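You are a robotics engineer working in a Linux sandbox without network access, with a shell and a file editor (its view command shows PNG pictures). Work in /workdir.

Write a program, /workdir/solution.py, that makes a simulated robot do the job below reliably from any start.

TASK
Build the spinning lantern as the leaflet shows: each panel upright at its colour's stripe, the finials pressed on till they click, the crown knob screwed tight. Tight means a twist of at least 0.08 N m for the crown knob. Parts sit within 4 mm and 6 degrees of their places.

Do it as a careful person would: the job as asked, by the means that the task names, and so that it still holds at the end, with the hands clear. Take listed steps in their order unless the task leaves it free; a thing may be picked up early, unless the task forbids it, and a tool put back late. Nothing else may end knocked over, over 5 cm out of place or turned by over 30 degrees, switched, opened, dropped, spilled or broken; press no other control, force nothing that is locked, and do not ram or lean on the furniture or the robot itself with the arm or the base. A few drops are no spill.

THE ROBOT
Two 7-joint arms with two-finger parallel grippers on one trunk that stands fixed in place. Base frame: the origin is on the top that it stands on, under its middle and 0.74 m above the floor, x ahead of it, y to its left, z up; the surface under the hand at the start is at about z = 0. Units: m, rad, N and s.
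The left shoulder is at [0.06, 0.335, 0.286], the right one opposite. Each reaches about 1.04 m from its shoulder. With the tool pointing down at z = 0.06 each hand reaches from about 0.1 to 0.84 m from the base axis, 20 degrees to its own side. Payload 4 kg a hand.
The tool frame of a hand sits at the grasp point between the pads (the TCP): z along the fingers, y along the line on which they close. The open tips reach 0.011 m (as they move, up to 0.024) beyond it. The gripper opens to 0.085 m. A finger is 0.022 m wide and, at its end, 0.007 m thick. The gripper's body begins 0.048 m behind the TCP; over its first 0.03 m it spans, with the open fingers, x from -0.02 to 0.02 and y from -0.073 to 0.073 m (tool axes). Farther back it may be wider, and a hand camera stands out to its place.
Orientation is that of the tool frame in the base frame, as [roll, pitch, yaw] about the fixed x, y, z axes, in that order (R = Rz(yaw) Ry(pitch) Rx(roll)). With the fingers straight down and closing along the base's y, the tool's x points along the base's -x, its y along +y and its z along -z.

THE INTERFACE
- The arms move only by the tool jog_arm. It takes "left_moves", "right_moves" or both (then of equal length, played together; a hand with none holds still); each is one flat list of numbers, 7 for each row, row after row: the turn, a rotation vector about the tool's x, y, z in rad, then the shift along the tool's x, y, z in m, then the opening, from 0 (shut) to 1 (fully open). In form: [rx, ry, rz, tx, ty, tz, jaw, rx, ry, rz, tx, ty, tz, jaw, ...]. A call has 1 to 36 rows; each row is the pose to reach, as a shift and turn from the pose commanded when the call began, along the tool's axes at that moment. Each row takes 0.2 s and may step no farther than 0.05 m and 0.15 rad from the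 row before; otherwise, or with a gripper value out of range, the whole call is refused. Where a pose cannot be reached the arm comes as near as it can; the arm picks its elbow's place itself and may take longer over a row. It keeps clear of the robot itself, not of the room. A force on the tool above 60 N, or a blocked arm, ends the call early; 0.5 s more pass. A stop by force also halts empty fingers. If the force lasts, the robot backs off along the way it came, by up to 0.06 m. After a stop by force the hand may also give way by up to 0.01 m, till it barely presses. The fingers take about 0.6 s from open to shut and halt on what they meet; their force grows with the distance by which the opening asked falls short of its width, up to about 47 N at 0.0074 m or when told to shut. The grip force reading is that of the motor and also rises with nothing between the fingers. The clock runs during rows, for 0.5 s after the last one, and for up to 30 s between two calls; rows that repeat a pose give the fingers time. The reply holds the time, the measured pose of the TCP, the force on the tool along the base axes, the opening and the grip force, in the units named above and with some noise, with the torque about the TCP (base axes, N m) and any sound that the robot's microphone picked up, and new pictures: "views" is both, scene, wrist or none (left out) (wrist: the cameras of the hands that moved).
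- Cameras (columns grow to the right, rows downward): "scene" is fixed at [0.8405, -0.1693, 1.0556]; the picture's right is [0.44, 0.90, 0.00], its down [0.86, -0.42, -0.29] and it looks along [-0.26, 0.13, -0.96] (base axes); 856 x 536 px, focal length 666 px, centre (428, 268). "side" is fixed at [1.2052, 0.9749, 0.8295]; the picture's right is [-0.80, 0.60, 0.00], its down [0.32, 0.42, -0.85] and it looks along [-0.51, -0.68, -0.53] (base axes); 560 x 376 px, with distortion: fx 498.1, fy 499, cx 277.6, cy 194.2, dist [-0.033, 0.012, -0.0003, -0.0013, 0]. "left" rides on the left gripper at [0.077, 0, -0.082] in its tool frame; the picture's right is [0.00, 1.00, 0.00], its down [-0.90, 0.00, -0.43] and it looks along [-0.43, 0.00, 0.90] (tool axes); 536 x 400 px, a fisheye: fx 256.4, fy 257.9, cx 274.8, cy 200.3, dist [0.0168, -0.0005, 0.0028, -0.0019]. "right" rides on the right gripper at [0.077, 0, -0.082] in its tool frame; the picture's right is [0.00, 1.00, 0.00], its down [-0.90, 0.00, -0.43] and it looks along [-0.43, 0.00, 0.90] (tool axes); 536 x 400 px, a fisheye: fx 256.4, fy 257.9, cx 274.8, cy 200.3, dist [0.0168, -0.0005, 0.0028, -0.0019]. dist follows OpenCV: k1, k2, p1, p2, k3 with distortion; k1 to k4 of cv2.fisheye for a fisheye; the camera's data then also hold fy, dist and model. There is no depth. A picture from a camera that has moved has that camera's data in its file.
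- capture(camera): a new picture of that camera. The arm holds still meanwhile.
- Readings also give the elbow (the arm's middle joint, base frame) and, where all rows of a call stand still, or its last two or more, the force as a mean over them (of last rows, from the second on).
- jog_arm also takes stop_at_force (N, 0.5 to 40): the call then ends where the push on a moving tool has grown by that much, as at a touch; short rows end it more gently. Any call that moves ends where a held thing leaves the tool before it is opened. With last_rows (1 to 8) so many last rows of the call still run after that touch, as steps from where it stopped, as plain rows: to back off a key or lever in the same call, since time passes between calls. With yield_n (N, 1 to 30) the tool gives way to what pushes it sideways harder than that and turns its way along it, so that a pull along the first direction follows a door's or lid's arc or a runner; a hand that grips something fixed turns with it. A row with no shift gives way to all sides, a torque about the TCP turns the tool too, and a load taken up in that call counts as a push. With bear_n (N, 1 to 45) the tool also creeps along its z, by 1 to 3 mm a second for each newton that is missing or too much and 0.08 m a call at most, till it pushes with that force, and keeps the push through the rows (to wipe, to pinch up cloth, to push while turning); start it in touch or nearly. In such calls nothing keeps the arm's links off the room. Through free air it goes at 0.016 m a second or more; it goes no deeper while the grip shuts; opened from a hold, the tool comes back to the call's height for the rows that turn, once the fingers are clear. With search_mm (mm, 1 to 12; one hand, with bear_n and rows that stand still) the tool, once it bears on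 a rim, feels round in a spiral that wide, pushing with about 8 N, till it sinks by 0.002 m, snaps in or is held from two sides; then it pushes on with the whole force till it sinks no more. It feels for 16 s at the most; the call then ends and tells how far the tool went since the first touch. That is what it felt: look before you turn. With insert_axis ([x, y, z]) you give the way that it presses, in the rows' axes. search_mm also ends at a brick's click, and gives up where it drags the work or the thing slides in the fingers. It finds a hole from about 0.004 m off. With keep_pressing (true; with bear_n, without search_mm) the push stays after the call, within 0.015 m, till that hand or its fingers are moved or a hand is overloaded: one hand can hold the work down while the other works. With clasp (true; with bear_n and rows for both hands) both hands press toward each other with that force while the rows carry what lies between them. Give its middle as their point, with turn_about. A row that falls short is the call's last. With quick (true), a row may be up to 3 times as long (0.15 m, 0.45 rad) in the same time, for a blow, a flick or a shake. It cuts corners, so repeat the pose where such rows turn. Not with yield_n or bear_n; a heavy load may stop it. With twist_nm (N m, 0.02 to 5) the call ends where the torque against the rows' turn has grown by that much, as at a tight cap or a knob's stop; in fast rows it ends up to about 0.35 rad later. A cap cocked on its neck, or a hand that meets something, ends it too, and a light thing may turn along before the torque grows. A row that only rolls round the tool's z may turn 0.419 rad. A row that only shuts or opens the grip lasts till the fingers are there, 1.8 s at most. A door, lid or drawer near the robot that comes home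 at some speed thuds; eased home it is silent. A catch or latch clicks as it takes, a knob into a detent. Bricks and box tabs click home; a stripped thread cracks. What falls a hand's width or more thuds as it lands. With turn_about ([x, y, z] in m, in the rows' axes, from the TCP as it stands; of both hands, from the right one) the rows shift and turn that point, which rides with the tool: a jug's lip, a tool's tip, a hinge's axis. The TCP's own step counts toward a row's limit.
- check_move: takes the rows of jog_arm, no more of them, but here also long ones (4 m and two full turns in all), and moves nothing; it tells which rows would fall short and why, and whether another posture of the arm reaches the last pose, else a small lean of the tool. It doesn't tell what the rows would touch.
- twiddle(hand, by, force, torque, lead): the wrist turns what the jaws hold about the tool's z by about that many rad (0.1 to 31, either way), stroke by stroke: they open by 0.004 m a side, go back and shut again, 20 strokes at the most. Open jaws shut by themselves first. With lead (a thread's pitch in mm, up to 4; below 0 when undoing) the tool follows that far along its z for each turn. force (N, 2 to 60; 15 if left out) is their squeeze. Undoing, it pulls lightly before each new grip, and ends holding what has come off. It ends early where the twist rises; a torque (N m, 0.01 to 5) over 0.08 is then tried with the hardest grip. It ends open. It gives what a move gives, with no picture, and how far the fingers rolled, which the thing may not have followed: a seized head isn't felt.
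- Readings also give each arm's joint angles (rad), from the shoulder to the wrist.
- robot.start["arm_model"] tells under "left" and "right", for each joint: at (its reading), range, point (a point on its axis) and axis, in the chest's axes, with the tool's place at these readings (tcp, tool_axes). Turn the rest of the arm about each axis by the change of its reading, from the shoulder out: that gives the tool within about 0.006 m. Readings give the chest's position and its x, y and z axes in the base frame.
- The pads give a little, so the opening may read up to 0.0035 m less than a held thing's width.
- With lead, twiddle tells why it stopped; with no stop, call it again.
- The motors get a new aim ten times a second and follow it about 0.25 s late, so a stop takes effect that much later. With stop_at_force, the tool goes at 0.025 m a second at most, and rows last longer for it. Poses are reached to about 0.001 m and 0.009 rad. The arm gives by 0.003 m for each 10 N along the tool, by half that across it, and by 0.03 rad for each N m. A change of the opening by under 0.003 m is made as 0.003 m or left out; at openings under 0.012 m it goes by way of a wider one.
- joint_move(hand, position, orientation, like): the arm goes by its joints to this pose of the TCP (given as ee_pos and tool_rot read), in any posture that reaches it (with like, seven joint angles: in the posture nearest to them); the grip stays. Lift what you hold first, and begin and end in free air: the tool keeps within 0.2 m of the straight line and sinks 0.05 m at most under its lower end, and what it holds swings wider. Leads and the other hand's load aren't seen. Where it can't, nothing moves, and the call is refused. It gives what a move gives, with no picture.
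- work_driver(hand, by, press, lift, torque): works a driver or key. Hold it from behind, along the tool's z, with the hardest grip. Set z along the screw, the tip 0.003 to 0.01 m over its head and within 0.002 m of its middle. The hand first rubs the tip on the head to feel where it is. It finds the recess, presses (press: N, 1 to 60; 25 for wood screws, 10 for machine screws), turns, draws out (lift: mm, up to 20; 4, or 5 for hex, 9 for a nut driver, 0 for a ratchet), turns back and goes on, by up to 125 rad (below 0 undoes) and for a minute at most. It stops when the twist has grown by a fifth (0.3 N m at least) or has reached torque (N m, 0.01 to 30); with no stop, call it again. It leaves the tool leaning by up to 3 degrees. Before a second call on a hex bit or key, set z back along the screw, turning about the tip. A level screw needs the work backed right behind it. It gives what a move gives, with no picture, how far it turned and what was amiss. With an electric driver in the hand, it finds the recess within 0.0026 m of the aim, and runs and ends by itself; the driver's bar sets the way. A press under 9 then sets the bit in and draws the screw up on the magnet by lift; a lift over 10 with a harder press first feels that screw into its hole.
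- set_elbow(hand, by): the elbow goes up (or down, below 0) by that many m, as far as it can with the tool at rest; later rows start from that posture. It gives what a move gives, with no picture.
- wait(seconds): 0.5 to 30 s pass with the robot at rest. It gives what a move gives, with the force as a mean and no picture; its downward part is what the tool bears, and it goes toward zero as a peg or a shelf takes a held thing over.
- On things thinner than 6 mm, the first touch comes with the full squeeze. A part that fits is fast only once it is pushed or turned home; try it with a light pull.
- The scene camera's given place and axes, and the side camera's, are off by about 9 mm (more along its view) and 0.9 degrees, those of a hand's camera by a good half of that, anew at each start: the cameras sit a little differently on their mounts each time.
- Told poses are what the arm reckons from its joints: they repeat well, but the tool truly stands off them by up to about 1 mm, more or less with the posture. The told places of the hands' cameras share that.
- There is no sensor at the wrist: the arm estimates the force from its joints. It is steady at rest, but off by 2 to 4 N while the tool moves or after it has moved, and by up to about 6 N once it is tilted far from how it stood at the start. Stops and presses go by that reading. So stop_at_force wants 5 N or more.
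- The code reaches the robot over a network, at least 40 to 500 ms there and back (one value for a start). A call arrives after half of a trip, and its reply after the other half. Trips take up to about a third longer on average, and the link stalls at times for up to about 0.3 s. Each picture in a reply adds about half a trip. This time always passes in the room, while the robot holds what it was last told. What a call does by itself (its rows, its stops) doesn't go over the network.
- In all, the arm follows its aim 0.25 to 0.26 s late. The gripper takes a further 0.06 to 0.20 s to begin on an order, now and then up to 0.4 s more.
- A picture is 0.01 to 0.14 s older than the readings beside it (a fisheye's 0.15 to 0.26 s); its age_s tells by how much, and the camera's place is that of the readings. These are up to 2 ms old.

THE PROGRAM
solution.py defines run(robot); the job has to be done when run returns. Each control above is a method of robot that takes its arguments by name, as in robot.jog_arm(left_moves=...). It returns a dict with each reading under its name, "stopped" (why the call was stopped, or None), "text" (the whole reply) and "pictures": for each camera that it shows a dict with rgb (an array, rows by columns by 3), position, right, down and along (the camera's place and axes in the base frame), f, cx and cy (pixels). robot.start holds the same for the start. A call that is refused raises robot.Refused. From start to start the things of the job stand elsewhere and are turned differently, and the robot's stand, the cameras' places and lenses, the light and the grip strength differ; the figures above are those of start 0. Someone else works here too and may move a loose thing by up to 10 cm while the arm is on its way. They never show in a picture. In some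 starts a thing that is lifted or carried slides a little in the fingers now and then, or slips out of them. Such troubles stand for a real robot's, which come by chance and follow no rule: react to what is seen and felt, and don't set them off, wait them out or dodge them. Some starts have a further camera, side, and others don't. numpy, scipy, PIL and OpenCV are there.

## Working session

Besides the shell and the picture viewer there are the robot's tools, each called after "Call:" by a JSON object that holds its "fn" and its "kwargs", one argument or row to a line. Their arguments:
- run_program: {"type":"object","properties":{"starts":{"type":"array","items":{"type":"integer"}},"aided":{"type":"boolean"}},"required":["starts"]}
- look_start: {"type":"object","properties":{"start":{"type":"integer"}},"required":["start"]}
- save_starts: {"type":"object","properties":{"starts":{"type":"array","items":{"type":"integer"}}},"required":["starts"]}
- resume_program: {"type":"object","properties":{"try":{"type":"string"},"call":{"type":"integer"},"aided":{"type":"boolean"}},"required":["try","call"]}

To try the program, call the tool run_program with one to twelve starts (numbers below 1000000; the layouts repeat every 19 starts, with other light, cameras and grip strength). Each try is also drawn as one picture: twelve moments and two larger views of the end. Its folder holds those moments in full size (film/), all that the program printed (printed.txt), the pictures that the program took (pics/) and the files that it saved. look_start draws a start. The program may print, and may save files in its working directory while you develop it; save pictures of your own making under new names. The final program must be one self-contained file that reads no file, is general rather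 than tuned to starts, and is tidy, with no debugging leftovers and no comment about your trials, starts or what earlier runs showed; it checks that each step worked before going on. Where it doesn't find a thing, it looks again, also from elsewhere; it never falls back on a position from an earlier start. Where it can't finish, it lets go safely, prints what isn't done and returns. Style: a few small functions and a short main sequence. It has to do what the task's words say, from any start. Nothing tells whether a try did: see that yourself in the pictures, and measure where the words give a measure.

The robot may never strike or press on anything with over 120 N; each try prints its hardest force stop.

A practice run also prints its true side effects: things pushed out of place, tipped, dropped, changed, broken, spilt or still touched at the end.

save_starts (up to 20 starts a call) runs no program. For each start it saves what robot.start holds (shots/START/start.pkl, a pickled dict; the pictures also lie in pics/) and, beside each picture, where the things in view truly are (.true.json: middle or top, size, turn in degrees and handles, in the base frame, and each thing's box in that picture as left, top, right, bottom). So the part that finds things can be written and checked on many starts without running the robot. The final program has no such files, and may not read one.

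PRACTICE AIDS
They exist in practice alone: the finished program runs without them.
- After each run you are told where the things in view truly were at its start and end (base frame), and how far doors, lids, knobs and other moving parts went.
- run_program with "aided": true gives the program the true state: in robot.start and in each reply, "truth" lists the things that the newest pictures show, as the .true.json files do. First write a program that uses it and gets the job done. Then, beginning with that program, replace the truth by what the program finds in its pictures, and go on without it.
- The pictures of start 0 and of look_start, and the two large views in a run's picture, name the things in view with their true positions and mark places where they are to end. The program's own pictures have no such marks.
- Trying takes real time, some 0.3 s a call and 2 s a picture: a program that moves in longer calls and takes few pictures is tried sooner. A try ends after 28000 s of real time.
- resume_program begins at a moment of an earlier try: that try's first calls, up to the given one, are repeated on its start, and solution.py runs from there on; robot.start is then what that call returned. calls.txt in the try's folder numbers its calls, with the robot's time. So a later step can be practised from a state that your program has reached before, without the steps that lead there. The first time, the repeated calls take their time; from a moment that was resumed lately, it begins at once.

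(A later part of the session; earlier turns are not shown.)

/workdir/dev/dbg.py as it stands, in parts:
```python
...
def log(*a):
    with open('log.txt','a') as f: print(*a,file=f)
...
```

View /workdir/runs/008_start20/film.png

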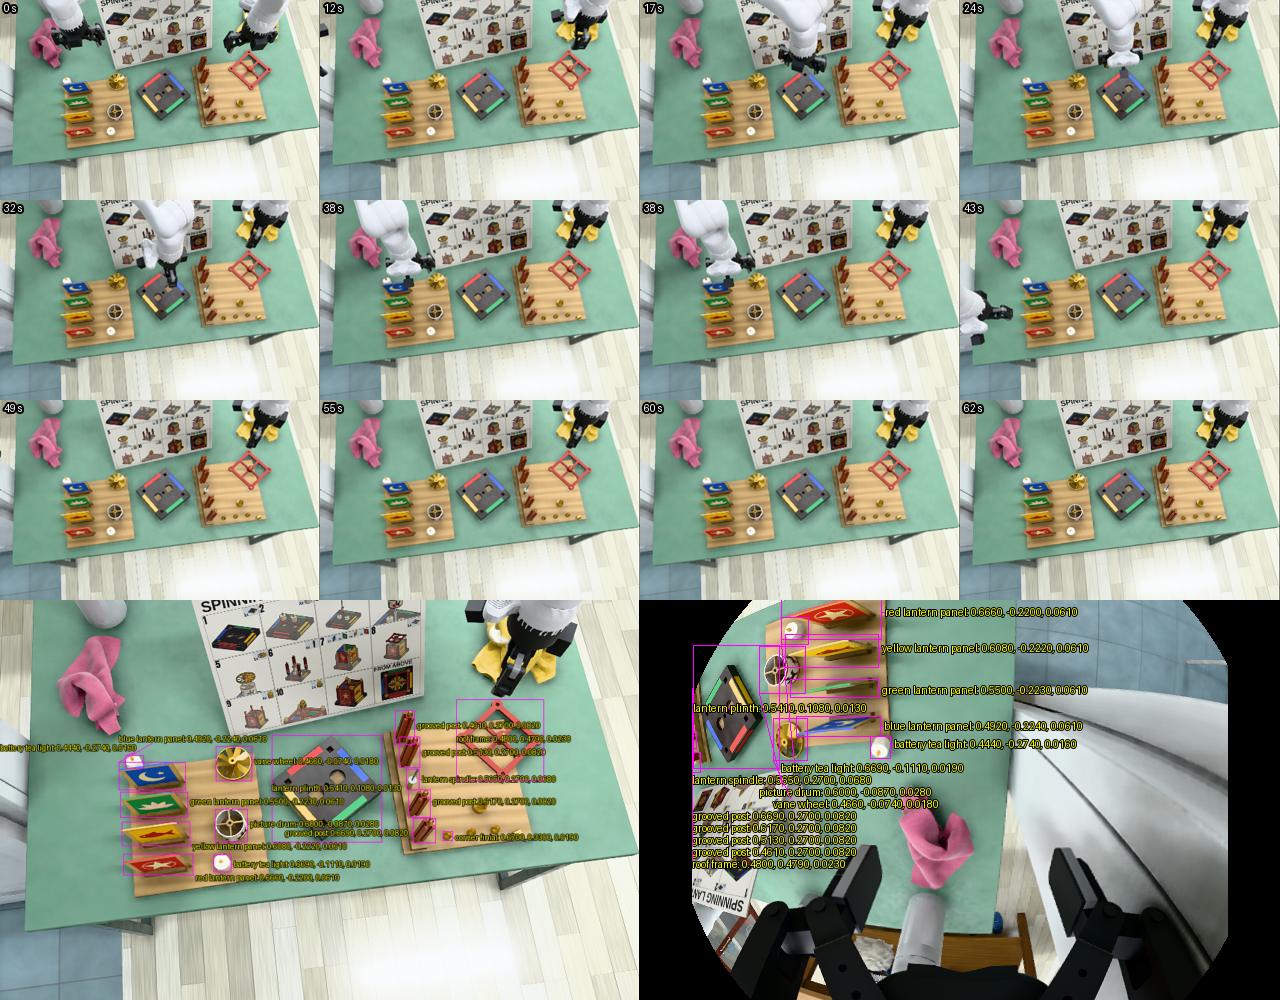

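```bash
cd /workdir; grep -v '^    [lr] ' runs/008_start23/log.txt | grep -v '^  view' | cut -c1-260 | sed -n '20,260p'
```

```text
found finial [610.8 380.8 15.5 | -27.2 87.0 27.2] 0.83
found finial [643.6 244.4 16.2 | 87.4 55.5 -87.4] 0.8
STEP 0 tea light call 41 cpu 24 wall 217
PICK tea light right cost 0.14 grip [0.0 0.0 33.7 | 173.9 46.6 -0.0] at [681.5 -216.3 8.1 | 0.1 0.4 -4.0] goal [474.0 2.6 18.0 | 0.0 0.0 13.6]
  fit sight tea light v19 sup 0.96/76 d [0.0 0.1 -0.1 | -0.5 -0.8 -3.9] at [681.6 -216.2 8.0 | -0.5 -0.4 -7.8]
  fit both tea light v19 sup 0.92/209 d [-0.1 0.1 -0.1 | -0.3 -0.4 -6.8] at [681.5 -216.2 8.1 | -0.3 0.0 -10.8]
  fit load tea light v20 sup 0.82/77 d [-0.9 -0.1 -1.2 | -0.2 0.3 -0.0] at [446.2 -21.7 44.9 | -0.2 0.3 13.7]
   in hand change [-0.7 -0.3 1.2 | 0.0 -0.3 0.0]
  fit plinth plinth v20 sup 1.00/395 d [-0.2 -0.7 0.4 | 0.0 -0.0 0.0] at [502.3 2.7 0.4 | 0.0 0.0 178.6]
   offsets []
   height -1.4 lateral [-0.0224 -0.1091]
  fit placed tea light v21 sup 0.69/78 d [0.8 0.2 -0.7 | -0.1 -0.2 -0.0] at [475.0 3.8 17.8 | -0.1 -0.2 13.6]
STEP 1 tea light call 55 cpu 24 wall 319
PICK tea light right cost 0.97 grip [-0.0 -5.4 36.0 | -116.4 116.4 20.5] at [693.7 -388.5 8.3 | -1.3 -0.0 6.3] goal [530.2 2.0 18.4 | -0.0 -0.0 -121.4]
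  fit sight tea light v22 sup 0.96/66 d [0.2 0.5 -0.1 | 2.3 0.1 -1.8] at [693.8 -387.9 8.2 | 1.0 0.1 4.5]
  fit both tea light v22 sup 0.93/155 d [0.2 0.0 0.1 | 0.7 -0.6 9.6] at [693.9 -388.4 8.5 | -0.5 -0.5 15.9]
  fit load tea light v23 sup 0.88/77 d [0.1 1.7 -1.0 | 0.3 -0.0 -0.0] at [561.4 -16.6 45.3 | 0.2 -0.2 -121.3]
   in hand change [-1.2 -0.1 1.5 | 0.0 -0.3 -0.0]
  fit plinth plinth v23 sup 0.95/366 d [-0.2 0.2 -0.4 | -0.0 0.0 -0.1] at [502.4 2.5 0.1 | -0.0 0.0 178.5]
   offsets []
   height -0.8 lateral [ 0.5698 -0.0308]
  fit placed tea light v24 sup 0.62/85 d [-0.0 -0.2 -1.0 | -0.1 -0.1 0.0] at [530.2 1.9 17.1 | -0.1 0.0 -121.5]
STEP 2 spindle call 69 cpu 24 wall 400
PICK spindle left cost 0.68 grip [0.0 -0.0 92.5 | -173.9 46.6 0.0] at [563.0 161.8 8.0 | -0.2 0.3 -2.8] goal [502.4 2.5 8.6 | -0.0 -0.0 -1.5]
  fit sight spindle v25 sup 0.86/69 d [-2.7 2.1 0.0 | 1.6 1.6 -0.7] at [560.4 164.0 8.0 | 1.5 1.9 -3.5]
  fit both spindle v25 sup 0.74/250 d [0.0 0.6 0.0 | 0.6 -0.2 -5.4] at [563.1 162.5 8.0 | 0.4 0.1 -8.2]
  fit load spindle v26 sup 0.77/65 d [-0.3 0.1 0.0 | 0.2 0.2 0.0] at [472.4 21.0 65.9 | 0.0 0.0 -1.6]
   in hand change [0.1 0.1 -0.0 | 0.0 -0.3 -0.0]
  fit plinth plinth v26 sup 0.99/329 d [0.2 0.6 0.0 | -0.0 -0.0 0.1] at [502.2 1.9 0.1 | 0.0 -0.0 178.6]
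   offsets []
   height -0.4 lateral [0.2786 0.046 ]
  fit placed spindle v27 sup 0.74/72 d [0.1 0.2 -0.1 | 0.2 0.2 -0.0] at [502.3 2.1 8.4 | 0.2 0.2 -1.4]
STEP 3 drum call 83 cpu 25 wall 486
PICK drum right cost 0.27 grip [-1.8 -1.0 43.3 | -170.8 -45.8 -14.9] at [638.2 -43.6 0.2 | 0.2 -0.3 7.1] goal [502.2 1.9 71.1 | 0.0 -0.0 13.6]
  fit sight drum v28 sup 0.88/254 d [-0.7 0.3 -0.2 | -0.4 1.1 0.5] at [637.5 -43.4 0.0 | -0.3 0.8 7.6]
  fit both drum v28 sup 0.86/690 d [-0.9 0.1 -0.6 | -0.5 1.2 1.1] at [637.3 -43.7 -0.4 | -0.4 0.9 8.2]
  fit load drum v29 sup 0.87/295 d [-0.2 0.1 -0.6 | 0.0 -0.2 0.0] at [475.8 -22.2 147.4 | 0.1 -0.2 13.5]
   in hand change [-0.3 -0.2 0.6 | -0.1 0.2 -0.0]
  fit plinth plinth v29 sup 0.98/236 d [-0.1 -0.6 0.0 | 0.0 -0.0 -0.0] at [502.3 2.5 0.1 | 0.0 -0.0 178.6]
  fit host spindle v29 sup 0.70/40 d [0.1 -0.0 -0.0 | 0.1 0.2 -0.0] at [502.3 2.5 8.6 | 0.1 0.2 -1.5]
   offsets [[0.4, -0.2, -0.0]]
   height -4.2 lateral [0.6886 0.4588]
  fit placed drum v30 sup 0.86/255 d [0.5 0.1 0.2 | -0.2 0.4 -0.0] at [502.7 2.7 71.3 | -0.3 0.3 13.6]
STEP 4 vane wheel call 97 cpu 25 wall 580
PICK vane wheel right cost 0.16 grip [2.5 -1.4 36.0 | -170.8 45.8 14.9] at [487.8 -190.0 8.4 | -0.5 -0.5 6.3] goal [502.3 2.5 111.1 | 0.0 0.0 103.6]
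  fit sight vane wheel v31 sup 0.70/138 d [0.9 -0.9 0.0 | 0.2 -0.3 -1.4] at [488.8 -190.7 8.5 | -0.3 -0.8 4.9]
  fit both vane wheel v31 sup 0.66/391 d [0.6 0.1 -0.7 | -0.2 0.3 -0.8] at [488.4 -189.8 7.7 | -0.7 -0.2 5.5]
  fit load vane wheel v32 sup 0.83/135 d [0.7 -0.2 0.2 | 0.2 0.2 -0.0] at [492.5 -29.8 147.3 | 0.1 0.4 103.5]
   in hand change [0.7 -0.2 -0.3 | 0.0 -0.3 -0.0]
  fit plinth plinth v32 sup 0.97/266 d [-0.2 0.4 -0.1 | -0.0 -0.0 0.1] at [502.4 2.1 -0.0 | 0.0 -0.0 178.7]
  fit host drum v32 sup 0.77/203 d [0.3 0.3 -0.1 | -0.1 0.2 0.0] at [502.7 2.4 70.9 | -0.2 0.2 13.7]
   offsets [[0.4, 0.5, -0.1]]
   height 0.4 lateral [0.5056 0.6361]
  fit placed vane wheel v33 sup 0.74/134 d [1.1 0.1 0.5 | 0.5 -0.7 0.0] at [502.0 3.1 111.5 | 1.0 -0.0 103.7]
STEP 5 post call 110 cpu 26 wall 665
PICK post left cost 0.24 grip [-2.8 0.0 127.9 | 179.3 -0.0 15.7] at [614.5 168.1 10.0 | 0.1 0.2 6.7] goal [556.1 -54.2 10.0 | 0.0 0.0 -1.3]
  fit sight post v34 sup 0.77/78 d [0.7 0.5 0.0 | 0.1 -0.3 -0.3] at [615.1 168.6 10.0 | 0.2 -0.1 6.5]
  fit both post v34 sup 0.81/271 d [0.4 0.0 0.0 | -0.0 -0.2 0.2] at [615.0 168.1 10.0 | 0.1 -0.0 7.0]
  fit load post v35 sup 0.86/89 d [0.4 -0.0 0.7 | -0.0 -0.1 -0.0] at [521.8 -54.1 116.5 | -0.3 0.1 -1.0]
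   in hand change [0.3 -0.0 -0.7 | -0.0 0.1 0.0]
  fit plinth plinth v35 sup 0.97/129 d [-0.2 -0.4 0.0 | 0.0 0.0 -0.2] at [502.7 2.5 0.0 | -0.0 0.0 178.4]
   offsets []
   height -0.4 lateral [ 0.191  -0.1387]
  fit placed post v36 sup 0.83/80 d [-0.5 0.0 -0.0 | 0.1 0.1 -0.6] at [555.7 -54.0 10.0 | 0.1 0.1 -2.2]
STEP 6 post call 124 cpu 26 wall 758
PICK post left cost 0.04 grip [0.0 -0.0 126.4 | -180.0 0.0 0.0] at [511.9 156.1 10.0 | 0.1 -0.1 6.9] goal [559.1 55.9 10.0 | -0.0 -0.0 -1.6]
  fit sight post v37 sup 0.80/87 d [-0.6 0.2 0.0 | -0.2 0.2 0.4] at [511.3 156.2 10.0 | -0.1 0.1 7.3]
  fit both post v37 sup 0.73/346 d [-0.1 -0.0 0.0 | -0.2 0.1 0.4] at [511.8 156.0 10.0 | -0.1 -0.1 7.3]
  fit load post v38 sup 0.79/110 d [0.0 -0.2 0.7 | -0.1 0.2 -0.0] at [524.8 55.9 117.3 | -0.2 -0.2 -1.5]
   in hand change [0.4 0.0 -0.7 | -0.1 -0.2 0.0]
  fit plinth plinth v38 sup 0.98/141 d [0.2 0.2 0.0 | 0.0 -0.0 0.1] at [502.5 2.2 0.0 | 0.0 0.0 178.5]
   offsets []
   height -0.1 lateral [ 0.16   -0.1165]
  fit placed post v39 sup 0.77/89 d [-0.4 0.5 0.4 | 0.2 0.1 -0.6] at [558.4 56.3 10.4 | 0.2 0.1 -2.0]
STEP 7 post call 137 cpu 27 wall 840
PICK post left cost 0.05 grip [0.0 -0.0 126.4 | -180.0 0.0 0.0] at [459.8 149.8 10.0 | 0.1 0.1 6.6] goal [446.1 -51.3 10.0 | -0.0 0.0 -1.5]
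  fit sight post v40 sup 0.90/88 d [0.5 0.6 0.0 | 0.0 -0.2 -0.0] at [460.1 150.4 10.0 | 0.1 -0.1 6.5]
  fit both post v40 sup 0.86/335 d [-0.0 0.0 0.0 | -0.2 0.0 0.5] at [459.7 149.8 10.0 | -0.1 0.1 7.1]
  fit load post v41 sup 0.83/109 d [1.3 -0.4 0.7 | -0.2 -0.5 -0.0] at [412.2 -51.0 46.5 | 0.0 -0.2 -1.5]
   in hand change [0.3 0.0 -0.7 | -0.2 0.5 0.0]
  fit plinth plinth v41 sup 0.99/169 d [-0.1 0.6 -0.0 | -0.0 -0.0 -0.1] at [502.5 1.7 -0.0 | 0.0 -0.0 178.4]
   offsets []
   height -0.3 lateral [0.9043 0.2094]
  fit placed post v42 sup 0.90/90 d [0.1 -0.1 0.2 | -0.1 0.1 -0.5] at [446.1 -51.9 10.2 | -0.1 0.1 -2.0]
STEP 8 post call 150 cpu 27 wall 920
PICK post left cost 0.19 grip [0.0 2.8 127.9 | 122.0 -122.0 10.7] at [665.4 173.2 10.0 | 0.2 0.5 96.3] goal [449.1 58.2 10.0 | 0.0 -0.0 88.4]
  fit sight post v43 sup 0.75/77 d [1.1 -1.2 0.0 | -0.4 -0.2 0.2] at [666.5 174.5 10.0 | 0.1 0.1 96.5]
  fit both post v43 sup 0.82/265 d [0.6 -0.9 0.0 | -0.3 0.0 1.2] at [666.2 173.9 10.0 | -0.1 0.2 97.5]
  fit load post v44 sup 0.82/90 d [0.3 -1.0 0.9 | -0.4 -0.1 -0.0] at [415.8 59.2 47.2 | -0.4 -0.5 88.4]
   in hand change [0.4 -0.0 -0.9 | 0.1 0.4 0.0]
  fit plinth plinth v44 sup 0.97/206 d [0.6 -0.6 0.0 | 0.0 -0.0 -0.0] at [502.0 2.3 0.0 | 0.0 0.0 178.4]
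   offsets []
   height -0.2 lateral [-0.2259 -0.2324]
  fit placed post v45 sup 0.88/80 d [-0.6 -0.0 0.3 | 0.0 -0.1 -0.2] at [448.6 58.3 10.3 | 0.1 -0.0 88.1]
STEP 9 blue panel call 163 cpu 28 wall 1002
PICK blue panel right cost 0.86 grip [-0.0 -17.1 111.0 | 122.0 122.0 -10.7] at [477.5 -324.7 8.0 | 0.1 -1.1 -0.0] goal [557.0 0.7 26.0 | 0.0 0.0 178.4]
  fit sight blue panel v46 sup 0.93/151 d [0.2 0.0 0.0 | -0.1 -0.3 -0.1] at [477.8 -324.7 8.0 | -0.0 -1.5 -0.1]
  fit both blue panel v46 sup 0.91/536 d [0.1 0.0 -0.0 | 0.0 -0.2 -0.1] at [477.7 -324.6 8.0 | 0.1 -1.4 -0.1]
  fit load blue panel v47 sup 0.94/86 d [-0.1 -0.2 0.0 | -0.3 -0.0 0.0] at [558.2 36.5 166.5 | 0.1 -0.8 178.4]
   in hand change [0.4 -0.1 -0.2 | -0.0 -0.3 -0.0]
  fit plinth plinth v47 sup 0.97/181 d [-0.4 -0.4 -0.0 | -0.0 -0.0 0.3] at [502.4 2.6 -0.0 | 0.0 -0.0 178.7]
  fit host post v47 sup 0.90/48 d [-0.1 -0.2 -0.0 | 0.2 -0.1 -0.2] at [556.0 -53.8 10.0 | 0.2 -0.1 -1.6]
  fit host post v47 sup 0.93/46 d [-0.0 -0.2 -0.0 | 0.2 0.0 -0.4] at [558.6 56.2 10.0 | 0.2 0.0 -1.7]
   offsets [[-0.4, -0.7, -0.0], [-0.0, -0.6, -0.0]]
   height 0.2 lateral [0.785  0.1198]
  fit placed blue panel v48 sup 0.82/158 d [0.6 -0.0 -0.4 | 0.1 0.1 -0.2] at [556.7 1.4 25.6 | -0.1 0.1 178.4]
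STEP 10 green panel call 177 cpu 28 wall 1133
PICK green panel right cost 1.08 grip [-0.0 -20.0 109.4 | 127.3 127.3 -0.0] at [535.8 -325.2 8.0 | -0.2 -1.2 -0.0] goal [501.1 -52.4 26.0 | -0.0 0.0 -91.3]
  fit sight green panel v49 sup 0.94/111 d [0.2 -0.5 0.0 | -0.3 -0.9 -0.1] at [535.9 -325.6 8.0 | -0.5 -2.1 -0.2]
  fit both green panel v49 sup 0.69/427 d [-0.3 -0.0 0.0 | -0.1 -0.1 -0.1] at [535.5 -325.2 8.0 | -0.2 -1.3 -0.2]
  fit load green panel v50 sup 0.81/95 d [-0.0 0.7 0.1 | 0.4 -0.0 0.1] at [466.3 -51.6 166.8 | 0.2 -0.7 -91.1]
   in hand change [0.1 -0.0 0.0 | -0.0 0.4 -0.1]
  fit plinth plinth v50 sup 0.97/160 d [-0.2 0.5 -0.0 | 0.0 0.0 0.0] at [502.6 2.2 -0.0 | -0.0 0.0 178.7]
  fit host post v50 sup 0.63/49 d [0.1 0.1 0.0 | -0.2 0.1 -0.1] at [556.3 -54.2 10.0 | 0.0 -0.1 -1.7]
  fit host post v50 sup 0.83/39 d [-0.0 -0.1 0.0 | -0.0 0.0 -0.4] at [446.3 -51.6 10.0 | -0.0 0.0 -1.8]
   offsets [[-0.2, -0.1, -0.0], [0.1, -0.0, 0.0]]
   height 0.5 lateral [-0.1242  1.2792]
  fit placed green panel v51 sup 0.85/163 d [-0.4 0.0 -0.2 | 0.1 -0.1 -0.5] at [501.3 -52.4 25.8 | -0.0 -0.1 -91.8]
STEP 11 yellow panel call 190 cpu 29 wall 1240
PICK yellow panel right cost 1.02 grip [-0.0 -2.9 111.0 | -122.0 -122.0 -10.7] at [594.6 -325.0 8.0 | 0.2 -1.7 -0.1] goal [447.6 3.4 26.0 | -0.0 -0.0 -1.3]
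  fit sight yellow panel v52 sup 0.97/167 d [-2.8 0.3 0.1 | -0.2 0.8 -0.2] at [591.8 -324.7 8.0 | -0.0 -0.9 -0.3]
  fit both yellow panel v52 sup 0.58/444 d [0.3 -0.3 0.0 | -0.3 -0.5 -0.7] at [595.0 -325.3 8.0 | -0.2 -2.2 -0.8]
  fit load yellow panel v53 sup 0.82/79 d [-0.2 -0.3 -0.0 | -0.4 -0.1 -0.2] at [446.1 -31.6 166.1 | -0.6 0.0 -1.2]
   in hand change [0.4 -0.3 0.1 | -0.1 -0.4 0.1]
  fit plinth plinth v53 sup 0.87/94 d [0.4 -0.1 0.0 | -0.0 0.0 -0.0] at [502.2 2.2 0.0 | -0.0 -0.0 178.6]
  fit host post v53 sup 0.84/37 d [-0.1 0.1 -0.0 | -0.2 -0.1 0.5] at [445.8 -51.4 10.0 | -0.2 -0.1 -1.4]
  fit host post v53 sup 0.68/46 d [0.0 0.1 -0.0 | -0.0 0.0 -0.0] at [448.5 58.6 10.0 | -0.1 -0.0 88.6]
   offsets [[-0.3, 0.5, -0.0], [-0.2, 0.1, -0.0]]
   height 0.1 lateral [-0.0494  0.7713]
  fit placed yellow panel v54 sup 0.99/152 d [0.1 0.0 0.0 | 0.2 -0.0 0.1] at [447.3 3.6 26.0 | 0.2 -0.0 -1.3]
STEP 12 red panel call 203 cpu 29 wall 1341
PICK red panel right cost 1.11 grip [-0.0 -20.0 109.4 | 127.3 127.3 -0.0] at [652.5 -325.4 8.0 | -0.2 -1.6 0.2] goal [503.6 57.2 26.0 | 0.0 0.0 -91.4]
  fit sight red panel v55 sup 0.87/142 d [-0.8 -0.8 0.0 | -0.7 -0.3 -0.4] at [651.7 -326.3 8.0 | -0.9 -1.8 -0.2]
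  fit both red panel v55 sup 0.64/369 d [-1.3 -0.3 0.0 | -0.0 0.3 -1.1] at [651.2 -325.7 8.0 | -0.2 -1.2 -0.9]
  fit load red panel v56 sup 0.70/98 d [-0.1 -0.4 0.0 | -0.6 -0.0 0.0] at [467.3 58.9 166.6 | -0.5 0.8 -91.4]
   in hand change [0.5 -0.2 -0.2 | -0.0 -0.6 -0.0]
  fit plinth plinth v56 sup 0.99/69 d [0.5 -0.6 -0.0 | 0.0 -0.0 0.0] at [501.8 2.9 -0.0 | 0.0 0.0 178.6]
  fit host post v56 sup 0.71/49 d [0.2 0.1 0.0 | -0.2 0.1 0.0] at [558.2 56.5 10.0 | 0.0 0.1 -1.7]
  fit host post v56 sup 0.95/36 d [-0.2 -0.2 -0.0 | 0.2 -0.1 -0.1] at [448.2 59.0 10.0 | 0.2 0.1 88.5]
   offsets [[0.4, -0.1, 0.0], [0.5, -0.4, -0.0]]
   height 0.1 lateral [0.3739 0.7611]
  fit placed red panel v57 sup 0.28/162 d [-0.5 0.0 -0.0 | -0.0 -0.8 -2.4] at [503.1 58.4 26.0 | -0.7 -0.6 -93.8]
STEP 13 roof frame call 216 cpu 30 wall 1452
PICK roof frame left cost 0.02 grip [0.0 -0.0 33.1 | -173.9 46.6 0.0] at [491.8 299.6 8.3 | -0.1 -0.1 6.7] goal [501.8 2.9 136.3 | -0.0 0.0 -1.4]
  fit sight roof frame v58 sup 0.81/601 d [-0.3 -0.5 -0.4 | 0.5 0.2 -0.2] at [491.6 299.1 7.9 | 0.3 0.1 6.5]
  fit both roof frame v58 sup 0.86/1657 d [-0.2 -0.1 -0.6 | 0.1 0.3 -0.1] at [491.7 299.5 7.7 | -0.0 0.2 6.6]
  fit load roof frame v59 sup 0.69/613 d [0.2 -0.2 -0.3 | -0.1 0.0 -0.1] at [471.8 20.8 172.1 | -0.5 0.2 -1.5]
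   in hand change [0.3 0.0 0.3 | -0.1 0.0 0.1]
  fit plinth plinth v59 sup 0.94/35 d [-0.2 0.8 0.0 | -0.0 -0.0 -0.2] at [501.9 2.0 -0.0 | 0.0 -0.0 178.4]
  fit host post v59 sup 0.78/56 d [0.0 -0.4 0.0 | 0.4 0.1 -0.1] at [555.4 -53.9 10.0 | 0.4 0.0 -1.9]
  fit host post v59 sup 0.62/54 d [0.1 -0.3 -0.0 | 0.5 -0.0 0.2] at [558.3 56.2 10.0 | 0.5 0.1 -1.5]
  fit host post v59 sup 0.82/35 d [0.2 -0.3 -0.0 | 0.5 0.4 -0.1] at [445.6 -51.2 10.0 | 0.3 0.3 -1.5]
  fit host post v59 sup 0.00/0 d [0.0 0.0 0.0 | 0.0 0.0 0.0] at [448.2 59.0 10.0 | 0.2 0.1 88.5]
   offsets [[-0.0, -1.4, 0.0], [0.4, -1.6, -0.0], [0.9, -1.1, -0.0], [0.5, -0.4, -0.0]]
   height 4.8 lateral [0.197  0.0001]
   height 4.7 lateral [-0.3 -0.5]
   height 3.8 lateral [1.1 0. ]
  fit placed roof frame v60 sup 0.54/563 d [0.3 0.2 -0.9 | 0.4 0.3 -0.6] at [502.0 3.0 135.4 | 0.4 0.3 -2.0]
STEP 14 finial call 234 cpu 31 wall 1750
PICK finial left cost 0.23 grip [0.0 0.0 27.5 | 173.9 46.6 -0.0] at [654.8 281.3 8.0 | -0.0 0.1 0.3] goal [555.4 -53.4 142.5 | -0.0 -0.0 -61.4]
  fit sight finial v61 sup 0.89/36 d [0.2 0.3 0.0 | 0.0 -0.1 -0.8] at [655.1 281.6 8.0 | -0.0 0.0 -0.4]
  fit both finial v61 sup 0.94/92 d [0.1 0.2 -0.2 | 0.1 -0.0 -1.9] at [654.9 281.5 7.8 | 0.0 0.0 -1.6]
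  fit load finial v62 sup 0.61/27 d [0.5 0.3 -0.7 | 0.0 -0.0 -0.0] at [526.3 -35.8 171.1 | -0.1 0.0 -61.3]
   in hand change [0.6 0.1 0.7 | -0.0 0.0 0.0]
  fit plinth plinth v62 sup 0.99/135 d [-0.6 1.0 -0.0 | 0.0 -0.0 -0.1] at [502.4 1.8 -0.0 | 0.0 0.0 178.6]
  fit host post v62 sup 0.82/41 d [-0.1 0.5 0.0 | -0.2 -0.1 -0.0] at [555.9 -54.5 10.0 | 0.2 -0.1 -1.9]
   offsets [[-0.4, -0.3, 0.0]]
   height 0.1 lateral [ 1.1304 -0.848 ]
   tip at 0.5
   tip now at -0.9
  fit placed finial v63 sup 0.74/22 d [-0.3 0.8 -0.0 | -0.2 -0.1 0.0] at [556.2 -54.2 142.5 | -0.2 0.0 -61.4]
STEP 15 finial call 254 cpu 32 wall 1847
PICK finial left cost 0.19 grip [19.7 0.0 20.0 | -155.9 -0.0 90.0] at [643.6 244.4 16.0 | 50.4 -79.4 50.4] goal [471.2 342.0 10.5 | 9.4 -16.3 59.5]
  fit sight finial v64 sup 0.85/39 d [0.0 3.3 -0.7 | -2.9 -0.0 0.0] at [640.9 246.4 16.0 | 48.2 -80.4 48.1]
  fit both finial v64 sup 0.43/104 d [0.0 3.3 -0.7 | -2.8 -0.0 -0.0] at [640.9 246.4 16.1 | 48.2 -80.4 48.2]
   stood at -0.5
PICK finial left cost 0.28 grip [2.9 -0.0 29.0 | -179.3 0.0 15.7] at [471.4 342.3 8.0 | 0.0 0.0 0.0] goal [558.7 55.4 142.5 | -0.0 0.0 -1.4]
  fit sight finial v65 sup 0.95/38 d [1.0 0.8 0.0 | -0.2 -0.0 2.2] at [472.4 343.1 8.0 | -0.2 -0.0 2.2]
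  fit both finial v65 sup 0.95/38 d [1.0 0.8 0.0 | -0.4 -0.0 4.5] at [472.4 343.1 8.0 | -0.4 -0.0 4.5]
  fit load finial v66 sup 0.77/28 d [-0.4 -0.1 -0.1 | -0.0 0.2 0.0] at [523.3 56.0 172.4 | -0.1 0.2 -1.4]
   in hand change [-0.3 0.1 0.1 | -0.0 -0.2 0.0]
  fit plinth plinth v66 sup 0.95/102 d [0.3 -0.3 0.0 | -0.0 -0.0 -0.0] at [502.1 2.1 -0.0 | 0.0 -0.0 178.5]
  fit host post v66 sup 0.80/51 d [-0.4 0.5 0.0 | -0.5 -0.0 0.2] at [558.4 55.8 10.0 | 0.0 0.0 -1.4]
   offsets [[-0.1, 0.1, -0.0]]
   height 0.8 lateral [0.9212 0.3247]
   tip at 0.5
   tip now at -0.8
  fit placed finial v67 sup 0.87/25 d [0.4 0.3 -0.3 | -0.2 0.1 0.0] at [558.9 56.1 142.2 | -0.2 0.1 -1.5]
STEP 16 finial call 285 cpu 33 wall 1985
PICK finial left cost 0.38 grip [19.1 0.0 21.1 | -0.0 -128.0 -0.0] at [651.2 340.4 16.0 | -42.8 -82.5 -42.7] goal [562.5 252.4 10.5 | -18.8 -10.9 -118.8]
  fit sight finial v68 sup 0.81/43 d [-0.1 3.9 0.3 | 0.6 0.0 -0.0] at [654.2 342.9 15.9 | -42.3 -82.6 -42.3]
  fit both finial v68 sup 0.44/108 d [-0.2 3.9 0.3 | 0.8 0.0 -0.0] at [654.2 342.9 15.8 | -42.1 -82.7 -42.1]
   stood at 0.5
PICK finial left cost 0.15 grip [0.0 -0.0 27.5 | -178.5 23.5 0.0] at [562.3 252.1 8.0 | 0.0 0.0 0.0] goal [445.7 -51.5 142.5 | 0.0 0.0 -31.5]
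  fit sight finial v69 sup 0.99/36 d [0.7 0.1 0.0 | -0.1 -0.0 2.6] at [563.0 252.1 8.0 | -0.1 -0.0 2.6]
  fit both finial v69 sup 0.99/36 d [0.7 0.1 0.0 | -0.2 -0.0 5.2] at [563.0 252.1 8.0 | -0.2 -0.0 5.2]
  fit load finial v70 sup 0.70/26 d [-0.0 0.0 0.2 | -0.0 -0.0 -0.0] at [420.0 -25.8 172.5 | -0.2 -0.2 -31.7]
   in hand change [-0.1 -0.0 -0.2 | 0.0 0.0 0.0]
  fit plinth plinth v70 sup 0.98/76 d [0.2 0.5 -0.0 | -0.0 0.0 0.1] at [501.9 1.6 -0.0 | 0.0 -0.0 178.6]
  fit host post v70 sup 0.69/28 d [-0.1 0.6 0.0 | -0.2 -0.4 -0.4] at [445.6 -51.8 10.0 | 0.0 -0.1 -1.9]
   offsets [[-0.2, 0.2, 0.0]]
   height 1.4 lateral [0.4248 0.0318]
   tip at 0.5
   tip now at -0.7
  fit placed finial v71 sup 0.98/23 d [0.1 0.8 0.0 | -0.1 0.0 -0.0] at [445.8 -51.3 142.5 | -0.1 0.1 -31.4]
STEP 17 finial call 317 cpu 34 wall 2147
PICK finial left cost 0.89 grip [19.8 0.0 18.5 | -0.0 -112.0 -0.0] at [610.8 380.8 16.0 | -107.4 -33.6 -107.4] goal [590.6 355.6 10.5 | 14.1 -14.1 89.2]
  fit sight finial v72 sup 0.78/41 d [-0.0 3.3 0.2 | -1.1 0.0 -0.0] at [612.8 378.2 16.0 | -108.1 -32.7 -108.1]
  fit both finial v72 sup 0.42/106 d [-0.1 3.3 0.0 | -1.1 0.0 -0.0] at [612.7 378.1 15.9 | -108.1 -32.7 -108.2]
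   stood at 0.4
PICK finial left cost 0.15 grip [0.0 -0.0 27.5 | -180.0 0.0 0.0] at [590.6 356.0 8.0 | 0.0 0.0 0.0] goal [448.3 57.9 142.5 | 0.0 0.0 -31.4]
  fit sight finial v73 sup 0.96/36 d [0.4 0.0 0.0 | 0.0 -0.1 -0.7] at [591.1 356.0 8.0 | 0.0 -0.1 -0.7]
  fit both finial v73 sup 0.99/36 d [0.4 0.1 0.0 | 0.0 -0.1 -1.5] at [591.1 356.0 8.0 | 0.0 -0.1 -1.5]
  fit load finial v74 sup 0.85/25 d [0.0 0.1 -0.2 | 0.0 0.1 -0.0] at [419.3 75.7 172.8 | -0.1 0.4 -31.3]
   in hand change [0.0 -0.1 0.2 | 0.0 -0.1 0.0]
  fit plinth plinth v74 sup 0.00/0 d [0.0 -0.0 0.0 | 0.0 0.0 0.0] at [501.9 1.6 0.0 | 0.0 0.0 178.6]
  fit host post v74 sup 0.61/17 d [0.2 -0.2 -0.0 | 0.3 0.4 0.0] at [448.6 58.0 10.0 | 0.2 0.6 88.5]
   offsets [[1.5, 0.7, -0.0]]
   height 1.2 lateral [ 1.7625 -0.0847]
   tip at 0.8
   tip now at -0.6
  fit placed finial v75 sup 0.93/23 d [-0.0 -0.6 0.1 | 0.0 -0.0 0.0] at [449.4 58.1 142.6 | 0.0 -0.0 -31.4]
STEP 18 crown knob call 349 cpu 35 wall 2366
PICK crown knob left cost 0.01 grip [0.0 -0.0 27.0 | -180.0 0.0 0.0] at [602.1 302.3 8.0 | 0.1 0.1 -3.7] goal [501.9 1.6 156.3 | 0.0 0.0 -31.4]
  fit sight crown knob v76 sup 0.82/56 d [0.8 0.4 -0.1 | -0.0 0.2 7.0] at [602.9 302.6 8.0 | 0.1 0.3 3.3]
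  fit both crown knob v76 sup 0.78/157 d [0.5 0.2 -0.4 | 0.2 0.3 5.9] at [602.7 302.5 7.6 | 0.3 0.3 2.3]
  fit load crown knob v77 sup 0.50/59 d [-0.1 0.2 -0.4 | -0.0 0.2 -0.0] at [472.0 19.4 186.4 | 0.0 0.1 -31.5]
   in hand change [-0.0 -0.2 0.4 | -0.0 -0.2 0.0]
  fit plinth plinth v77 sup 0.00/0 d [0.0 -0.0 0.0 | 0.0 0.0 0.0] at [501.9 1.6 0.0 | 0.0 0.0 178.6]
  fit host roof frame v77 sup 0.52/597 d [-0.1 0.6 -0.5 | 0.3 -0.2 -0.3] at [501.8 2.2 135.8 | 0.3 -0.2 -1.7]
   offsets [[-0.2, 0.5, -0.5]]
   height 5.6 lateral [0.0948 0.5801]
      TEXT fingers rolled: 16.057 | strokes: 6 [0.44, -0.36, -0.1]
      TEXT fingers rolled: 12.566 | strokes: 5 [0.24, -0.42, -0.05]
      TEXT fingers rolled: 8.762 | strokes: 5 | stopped: the twist at the wrist rose to the torque asked for [0.26, -0.32, 0.02]
  fit placed crown knob v78 sup 0.59/37 d [-0.3 -0.3 -0.2 | 0.2 0.0 0.0] at [501.3 2.0 156.1 | 0.2 -0.0 -31.4]
END wall 3293
```

```bash
cd /workdir; L=runs/008_start23/log.txt; awk '/^STEP 13/,/^STEP 15/' $L | grep -v -E '^  (view|fit)' | sed -e 's/q6.*ey [-0-9.]*//' | cut -c1-330; awk '/^STEP 18/,/^END/' $L | grep -v -E '^  (view|fit)' | sed -e 's/q6.*ey [-0-9.]*//' | cut -c1-330 | tail -16
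```

```text
STEP 13 roof frame call 216 cpu 30 wall 1452
PICK roof frame left cost 0.02 grip [0.0 -0.0 33.1 | -173.9 46.6 0.0] at [491.8 299.6 8.3 | -0.1 -0.1 6.7] goal [501.8 2.9 136.3 | -0.0 0.0 -1.4]
    r #217 play13  t 470.4 p [ 0.4498 -0.4605  0.3203] err [-0.2 0.5 -0.3 | -0.0 -0.1 -0.0] gap 0.0139 0.0 F [ 0.  -1.6  0.2]   
    l #218 play8  t 473.1 p [0.4916 0.2996 0.0928] err [-0.1 0.2 -0.4 | -0.1 0.0 0.1] gap 0.04 0.2 F [-0.2  1.3  0.1]   
    l #220 play2  t 475.2 p [0.4918 0.2998 0.0763] err [-0.1 -0.2 0.1 | 0.3 0.0 -0.1] gap 0.04 0.0 F [-0.2  0.1  1.3]   
    l #221 play8 {'stop_at_force': 8} t 477.7 p [0.4922 0.3    0.0415] err [0.2 -0.6 -0.1 | 0.3 0.0 -0.1] gap 0.04 0.1 F [-1.   0.1  2.2]   
    l #222 play1  t 479.1 p [0.4922 0.2999 0.0416] err [0.2 -0.5 -0.2 | 0.2 0.0 -0.1] gap 0.0236 46.8 F [-0.9  0.2  2.4]   
    l #223 play4  t 480.8 p [0.4919 0.2999 0.0715] err [-0.0 -0.4 -0.1 | 0.3 0.0 -0.1] gap 0.0236 46.8 F [-2.4 -0.6 -0.2]   
    l #224 play12  t 484.1 p [0.4718 0.0211 0.2057] err [-0.1 0.0 -0.3 | -0.4 0.1 0.0] gap 0.0236 47.0 F [-2.5 -0.2  0.7]   
   in hand change [0.3 0.0 0.3 | -0.1 0.0 0.1]
   offsets [[-0.0, -1.4, 0.0], [0.4, -1.6, -0.0], [0.9, -1.1, -0.0], [0.5, -0.4, -0.0]]
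    l #226 play7  t 487.3 p [0.5022 0.0022 0.1922] err [-0.2 -0.4 -0.3 | -0.2 -0.1 0.1] gap 0.0236 47.1 F [-1.3 -0.5  1.8]   
    l #227 play16 {'stop_at_force': 8} t 491.0 p [0.5019 0.0029 0.1747] err [0.2 -0.1 -0.1 | 0.1 0.1 -0.0] gap 0.0232 46.9 F [-1.1 -0.5  2.8]  TOUCH row 14 {'stopped in row 14 (left hand)': "the force on the tool changed by as much as was asked; the commanded pose now lies on the row's line, as far along as the tool got"}
   height 4.8 lateral [0.197  0.0001]
    l #228 play3 {'bear_n': 10, 'search_mm': 3} t 508.5 p [0.5027 0.0054 0.1746] err [-0.0 0.0 0.0 | -0.0 -0.0 -0.0] gap 0.0236 46.5 F [-0.9 -1.6  8.4]   {'the left tool went since the first touch': [0.0001, 0.0031, 0.0]}
    l #229 play6 {'stop_at_force': 8} t 510.3 p [0.5024 0.0049 0.1746] err [-0.0 0.6 -0.3 | -0.2 -0.2 0.9] gap 0.0236 46.3 F [-0.8 -0.6  2.8]  TOUCH row 4  {'stopped in row 4 (left hand)': "the force on the tool changed by as much as was asked; the commanded pose now lies on the row's line, as far along as the tool got"}
   height 4.7 lateral [-0.3 -0.5]
    l #230 play3 {'bear_n': 10, 'search_mm': 3} t 527.8 p [0.5008 0.0034 0.174 ] err [0.0 0.0 0.0 | 0.0 -0.0 0.0] gap 0.0236 47.0 F [ 0.4 -0.7  9.2]   {'the left tool went since the first touch': [-0.0015, -0.0014, -0.0002]}
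    l #231 play6 {'stop_at_force': 8} t 529.6 p [0.5019 0.0034 0.1737] err [0.9 -0.6 0.0 | 0.0 0.3 -0.3] gap 0.0236 47.0 F [-1.  -0.5  1.3]  TOUCH row 5  {'stopped in row 5 (left hand)': "the force on the tool changed by as much as was asked; the commanded pose now lies on the row's line, as far along as the tool got"}
   height 3.8 lateral [1.1 0. ]
    l #232 play1  t 531.1 p [0.5018 0.0032 0.1737] err [1.0 -0.3 0.0 | 0.1 0.3 -0.3] gap 0.0353 0.1 F [-1.  -0.3  0.9]   
    l #233 play4  t 532.8 p [0.5017 0.0035 0.2197] err [0.7 -0.5 -0.3 | 0.0 0.4 -0.3] gap 0.0353 0.2 F [-0.2 -0.7 -0.4]   
STEP 14 finial call 234 cpu 31 wall 1750
PICK finial left cost 0.23 grip [0.0 0.0 27.5 | 173.9 46.6 -0.0] at [654.8 281.3 8.0 | -0.0 0.1 0.3] goal [555.4 -53.4 142.5 | -0.0 -0.0 -61.4]
    l #235 play13  t 537.2 p [0.6552 0.2812 0.0846] err [0.2 0.3 -0.1 | -0.2 0.1 0.0] gap 0.0319 0.1 F [-1.7 -0.8  0.9]   
    l #237 play2  t 539.1 p [0.6546 0.2816 0.0679] err [-0.2 -0.3 0.6 | -0.2 0.0 0.0] gap 0.0319 0.0 F [-2.   0.   0.3]   
    l #238 play7 {'stop_at_force': 8} t 541.3 p [0.6555 0.2817 0.036 ] err [0.6 0.1 -0.5 | -0.2 0.0 0.0] gap 0.0319 0.1 F [-2.4 -0.5  2.5]   
    l #239 play1  t 542.6 p [0.6555 0.2814 0.0358] err [0.5 0.3 -0.3 | -0.2 0.0 0.0] gap 0.0155 47.0 F [-2.4 -0.5  2.6]   
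    l #240 play4  t 544.3 p [0.6557 0.2815 0.0659] err [0.7 0.3 -0.4 | -0.2 0.1 0.0] gap 0.0155 46.4 F [-2.2 -0.7  0.6]   
    l #241 play13  t 547.9 p [ 0.5263 -0.0357  0.1996] err [0.9 0.0 0.4 | -0.1 0.0 -0.1] gap 0.0155 47.1 F [-0.8 -1.   1.2]   
   in hand change [0.6 0.1 0.7 | -0.0 0.0 0.0]
   offsets [[-0.4, -0.3, 0.0]]
    l #243 play7  t 550.8 p [ 0.5561 -0.0548  0.1873] err [0.6 -0.3 -0.3 | -0.1 -0.0 -0.2] gap 0.0155 47.1 F [-2.4 -1.2  1. ]   
    l #244 play13 {'stop_at_force': 8} t 554.4 p [ 0.557  -0.0553  0.1711] err [1.5 -0.1 -0.0 | -0.1 -0.0 -0.2] gap 0.0155 46.6 F [-2.1  0.   2.6]  TOUCH row 13 {'stopped in row 13 (left hand)': "the force on the tool changed by as much as was asked; the commanded pose now lies on the row's line, as far along as the tool got"}
   height 0.1 lateral [ 1.1304 -0.848 ]
    l #245 play1  t 555.9 p [ 0.5566 -0.0548  0.1709] err [0.9 -0.4 0.2 | -0.1 -0.1 -0.2] gap 0.0273 0.1 F [-1.6 -0.4  2. ]   
    l #246 play4  t 557.6 p [ 0.5561 -0.0549  0.2145] err [0.5 -0.0 -0.4 | -0.1 -0.0 -0.2] gap 0.0273 0.0 F [-1.   0.3  0.5]   
    l #247 play1  t 559.0 p [ 0.5562 -0.0548  0.2143] err [0.4 -0.1 -0.1 | -0.1 -0.1 -0.2] gap 0.0 34.9 F [-1.2  0.3  0.6]   
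    l #248 play2  t 560.3 p [ 0.5562 -0.0551  0.1969] err [0.7 -0.1 -0.1 | -0.1 -0.0 -0.2] gap 0.0 35.2 F [-2.1  0.1  1.4]   
    l #249 play8 {'stop_at_force': 8} t 562.9 p [ 0.5566 -0.0552  0.1893] err [1.0 -0.2 -0.0 | -0.1 -0.0 -0.2] gap 0.0 37.4 F [-1.1 -0.3  3. ]  TOUCH row 8  {'stopped in row 8 (left hand)': "the force on the tool changed by as much as was asked; the commanded pose now lies on the row's line, as far along as the tool got"}
   tip at 0.5
    l #250 play17 {'stop_at_force': 16} t 565.4 p [ 0.5563 -0.0545  0.1885] err [0.4 -0.6 0.2 | 0.2 0.4 -0.1] gap 0.0 35.3 F [-2.1 -1.5  2. ]  TOUCH row 8  {'heard': 'snap', 'stopped in row 8 (left hand)': "the force on the tool changed by as much as was asked; the commanded pose now lies on the row's line, as far along as the t
    l #251 play2  t 566.6 p [ 0.5557 -0.0544  0.193 ] err [-0.1 -0.4 -0.2 | 0.1 -0.2 -0.2] gap 0.0 35.6 F [-1.3 -1.3  1. ]   
    l #252 play6 {'stop_at_force': 8} t 568.7 p [ 0.5564 -0.0549  0.1879] err [0.7 -0.4 -5.1 | 0.1 0.2 0.2] gap 0.0 36.8 F [-2.6 -0.5  8.4]   
   tip now at -0.9
    l #253 play2  t 570.0 p [ 0.5555 -0.0546  0.2139] err [-0.2 -0.2 -0.1 | 0.1 -0.0 0.2] gap 0.0301 0.0 F [-1.2 -0.2  0.5]   
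STEP 15 finial call 254 cpu 32 wall 1847
   in hand change [-0.0 -0.2 0.4 | -0.0 -0.2 0.0]
   offsets [[-0.2, 0.5, -0.5]]
    l #358 play7  t 778.1 p [0.5015 0.0019 0.1995] err [0.1 0.0 -0.3 | 0.1 -0.1 0.1] gap 0.0257 47.3 F [-1.1 -0.5  1. ]   
    l #359 play13 {'stop_at_force': 8} t 781.1 p [0.5017 0.0021 0.1888] err [0.2 -0.2 0.1 | 0.0 -0.1 0.1] gap 0.0257 46.7 F [-0.8 -1.2  1.6]  TOUCH row 11 {'stopped in row 11 (left hand)': "the force on the tool changed by as much as was asked; the commanded pose now lies on the row's line, as far along as the tool got"}
   height 5.6 lateral [0.0948 0.5801]
    l #360 twiddle t 845.4 p [0.503  0.0043 0.187 ] err [0.0 0.0 -0.0 | 0.0 0.0 -0.0] gap 0.0381 0.1 F [-1.8 -2.2  1. ]   {'fingers rolled': 16.057, 'strokes': 6}
      TEXT fingers rolled: 16.057 | strokes: 6 [0.44, -0.36, -0.1]
    l #361 twiddle t 905.6 p [0.5019 0.006  0.1863] err [0.0 0.0 0.0 | 0.0 -0.0 -0.0] gap 0.0375 0.1 F [-1.1  0.1  0.7]   {'fingers rolled': 12.566, 'strokes': 5}
      TEXT fingers rolled: 12.566 | strokes: 5 [0.24, -0.42, -0.05]
    l #362 twiddle t 959.5 p [0.5027 0.0034 0.1867] err [-0.0 0.0 0.0 | -0.0 -0.0 -0.0] gap 0.0363 0.1 F [-0.7 -0.3  1.9]  the twist at the wrist rose to the torque asked for {'fingers rolled': 8.762, 'strokes': 5}
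      TEXT fingers rolled: 8.762 | strokes: 5 | stopped: the twist at the wrist rose to the torque asked for [0.26, -0.32, 0.02]
    l #363 play1  t 960.5 p [0.5027 0.0034 0.1868] err [0.0 -0.0 -0.1 | -0.0 -0.0 -0.0] gap 0.0363 0.1 F [-0.6 -0.3  1.9]   
    l #364 play4  t 962.3 p [0.5021 0.0032 0.2469] err [0.6 -0.0 -0.5 | -0.0 -0.0 -0.0] gap 0.0363 0.1 F [-1.  -0.2  1.3]   
    r #366 play2  t 964.2 p [ 0.4498 -0.4601  0.3206] err [-0.2 0.1 -0.6 | -0.0 -0.1 -0.0] gap 0.0139 0.1 F [-0.6 -0.4 -0.6]   
    l #367 play21  t 969.3 p [0.4488 0.4603 0.3207] err [-1.2 -0.3 -0.7 | -0.1 0.1 0.0] gap 0.0363 0.1 F [-1.2 -2.7 -0.1]   
END wall 3293
```

```bash
cd /workdir; cat > dev/sum.sh <<'E'
#!/bin/bash
# usage: sum.sh rundir  -> short digest of a log
grep -E '^(STEP|SLIP|END|Trace|.*Error|.*Trouble|  !)|height|tip |heard|blocked|force on the tool (rose|was)|over 60|left the|TEXT' $1/log.txt | sed -e 's/q6.*ey [-0-9.]*//' -e "s/'stopped in row.*//" -e 's/lateral.*//' -e 's/ call \([0-9]*\) cpu.*/ #\1/' -e "s/{'stop_at_force': \([0-9]*\)}/s\1/" | grep -v "'heard': 'snap'" | cut -c1-${2:-230} | awk '/^STEP/{printf "\n%s",$0;next} /^   (height|tip)/{printf " |%s",$0;next} {printf "\n   %s",$0}'; echo
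E
chmod +x dev/sum.sh; for k in 21 22; do echo == $k; dev/sum.sh runs/008_start$k; done
```

```text
== 21

STEP 0 tea light #41 |   height 4.8  |   height -1.6 
STEP 1 tea light #57 |   height 0.7 
STEP 2 spindle #71 |   height -0.2 
STEP 3 drum #85 |   height -0.5 
STEP 4 vane wheel #99 |   height 1.2 
STEP 5 post #112 |   height -0.7 
STEP 6 post #126 |   height -0.2 
STEP 7 post #139 |   height -0.5 
STEP 8 post #152
   SLIP post [521.1 78.7 174.1 | 144.4 -107.1 0.3] |   height -0.2 
STEP 9 blue panel #206
       r #222 play12  t 382.9 p [ 0.5193 -0.1343  0.2779] err [0.0 0.0 0.0 | 0.0 -0.0 0.0] gap 0.0 30.8 F [ 0.7 -0.3  0.2]  stopped in row 9 (right hand): the held thing left the tool; the commanded pose is now the measured one {'hea
   SLIP blue panel [519.3 -134.3 277.9 | 110.5 131.0 -8.5]
   END wall 1291
== 22

STEP 0 tea light #41 |   height -1.0 
STEP 1 tea light #55 |   height 0.7 
STEP 2 spindle #69
         TEXT left joints allow a turn about the tool's z of: [3.491, -3.491] [-0.41, -0.2, 0.02] |   height 26.0 
         TEXT left joints allow a turn about the tool's z of: [3.491, -3.665] | the left tool went since the first touch: [0.0017, 0.0004, -0.0021] [-0.33, -0.01, 0.05] |   height 18.2  |   height 17.5 
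STEP 3 drum #87 |   height 35.7  |   height 15.1  |   height -11.3 
STEP 4 vane wheel #112 |   height 16.5  |   height 10.3  |   height -0.8 
STEP 5 post #137 |   height 12.9  |   height 11.1  |   height 9.3 
STEP 6 post #180 |   height 17.1  |   height 16.9  |   height 16.4 
STEP 7 post #217 |   height -1.5 
STEP 8 post #231
         TEXT left joints allow a turn about the tool's z of: [5.236, -2.793] [-0.29, -0.36, -0.14] |   height 29.2  |   height 20.6 
         TEXT left joints allow a turn about the tool's z of: [5.411, -2.618] | the left tool went since the first touch: [-0.003, 0.0015, -0.0797] [-0.43, -0.21, -0.11] |   height -59.9 
STEP 9 blue panel #297 |   height 20.7  |   height 20.3  |   height 16.1 
STEP 10 green panel #323 |   height 11.1  |   height -2.7 
STEP 11 yellow panel #346
       r #361 play17  t 787.0 p [ 0.5959 -0.1359  0.2779] err [0.0 0.0 0.0 | 0.0 -0.0 0.0] gap 0.0 29.9 F [ 0.9  1.5 -1.9]  stopped in row 10 (right hand): the held thing left the tool; the commanded pose is now the measured one {'he
   SLIP yellow panel [595.9 -135.9 277.9 | -134.1 97.0 22.5]
   END wall 2737
```

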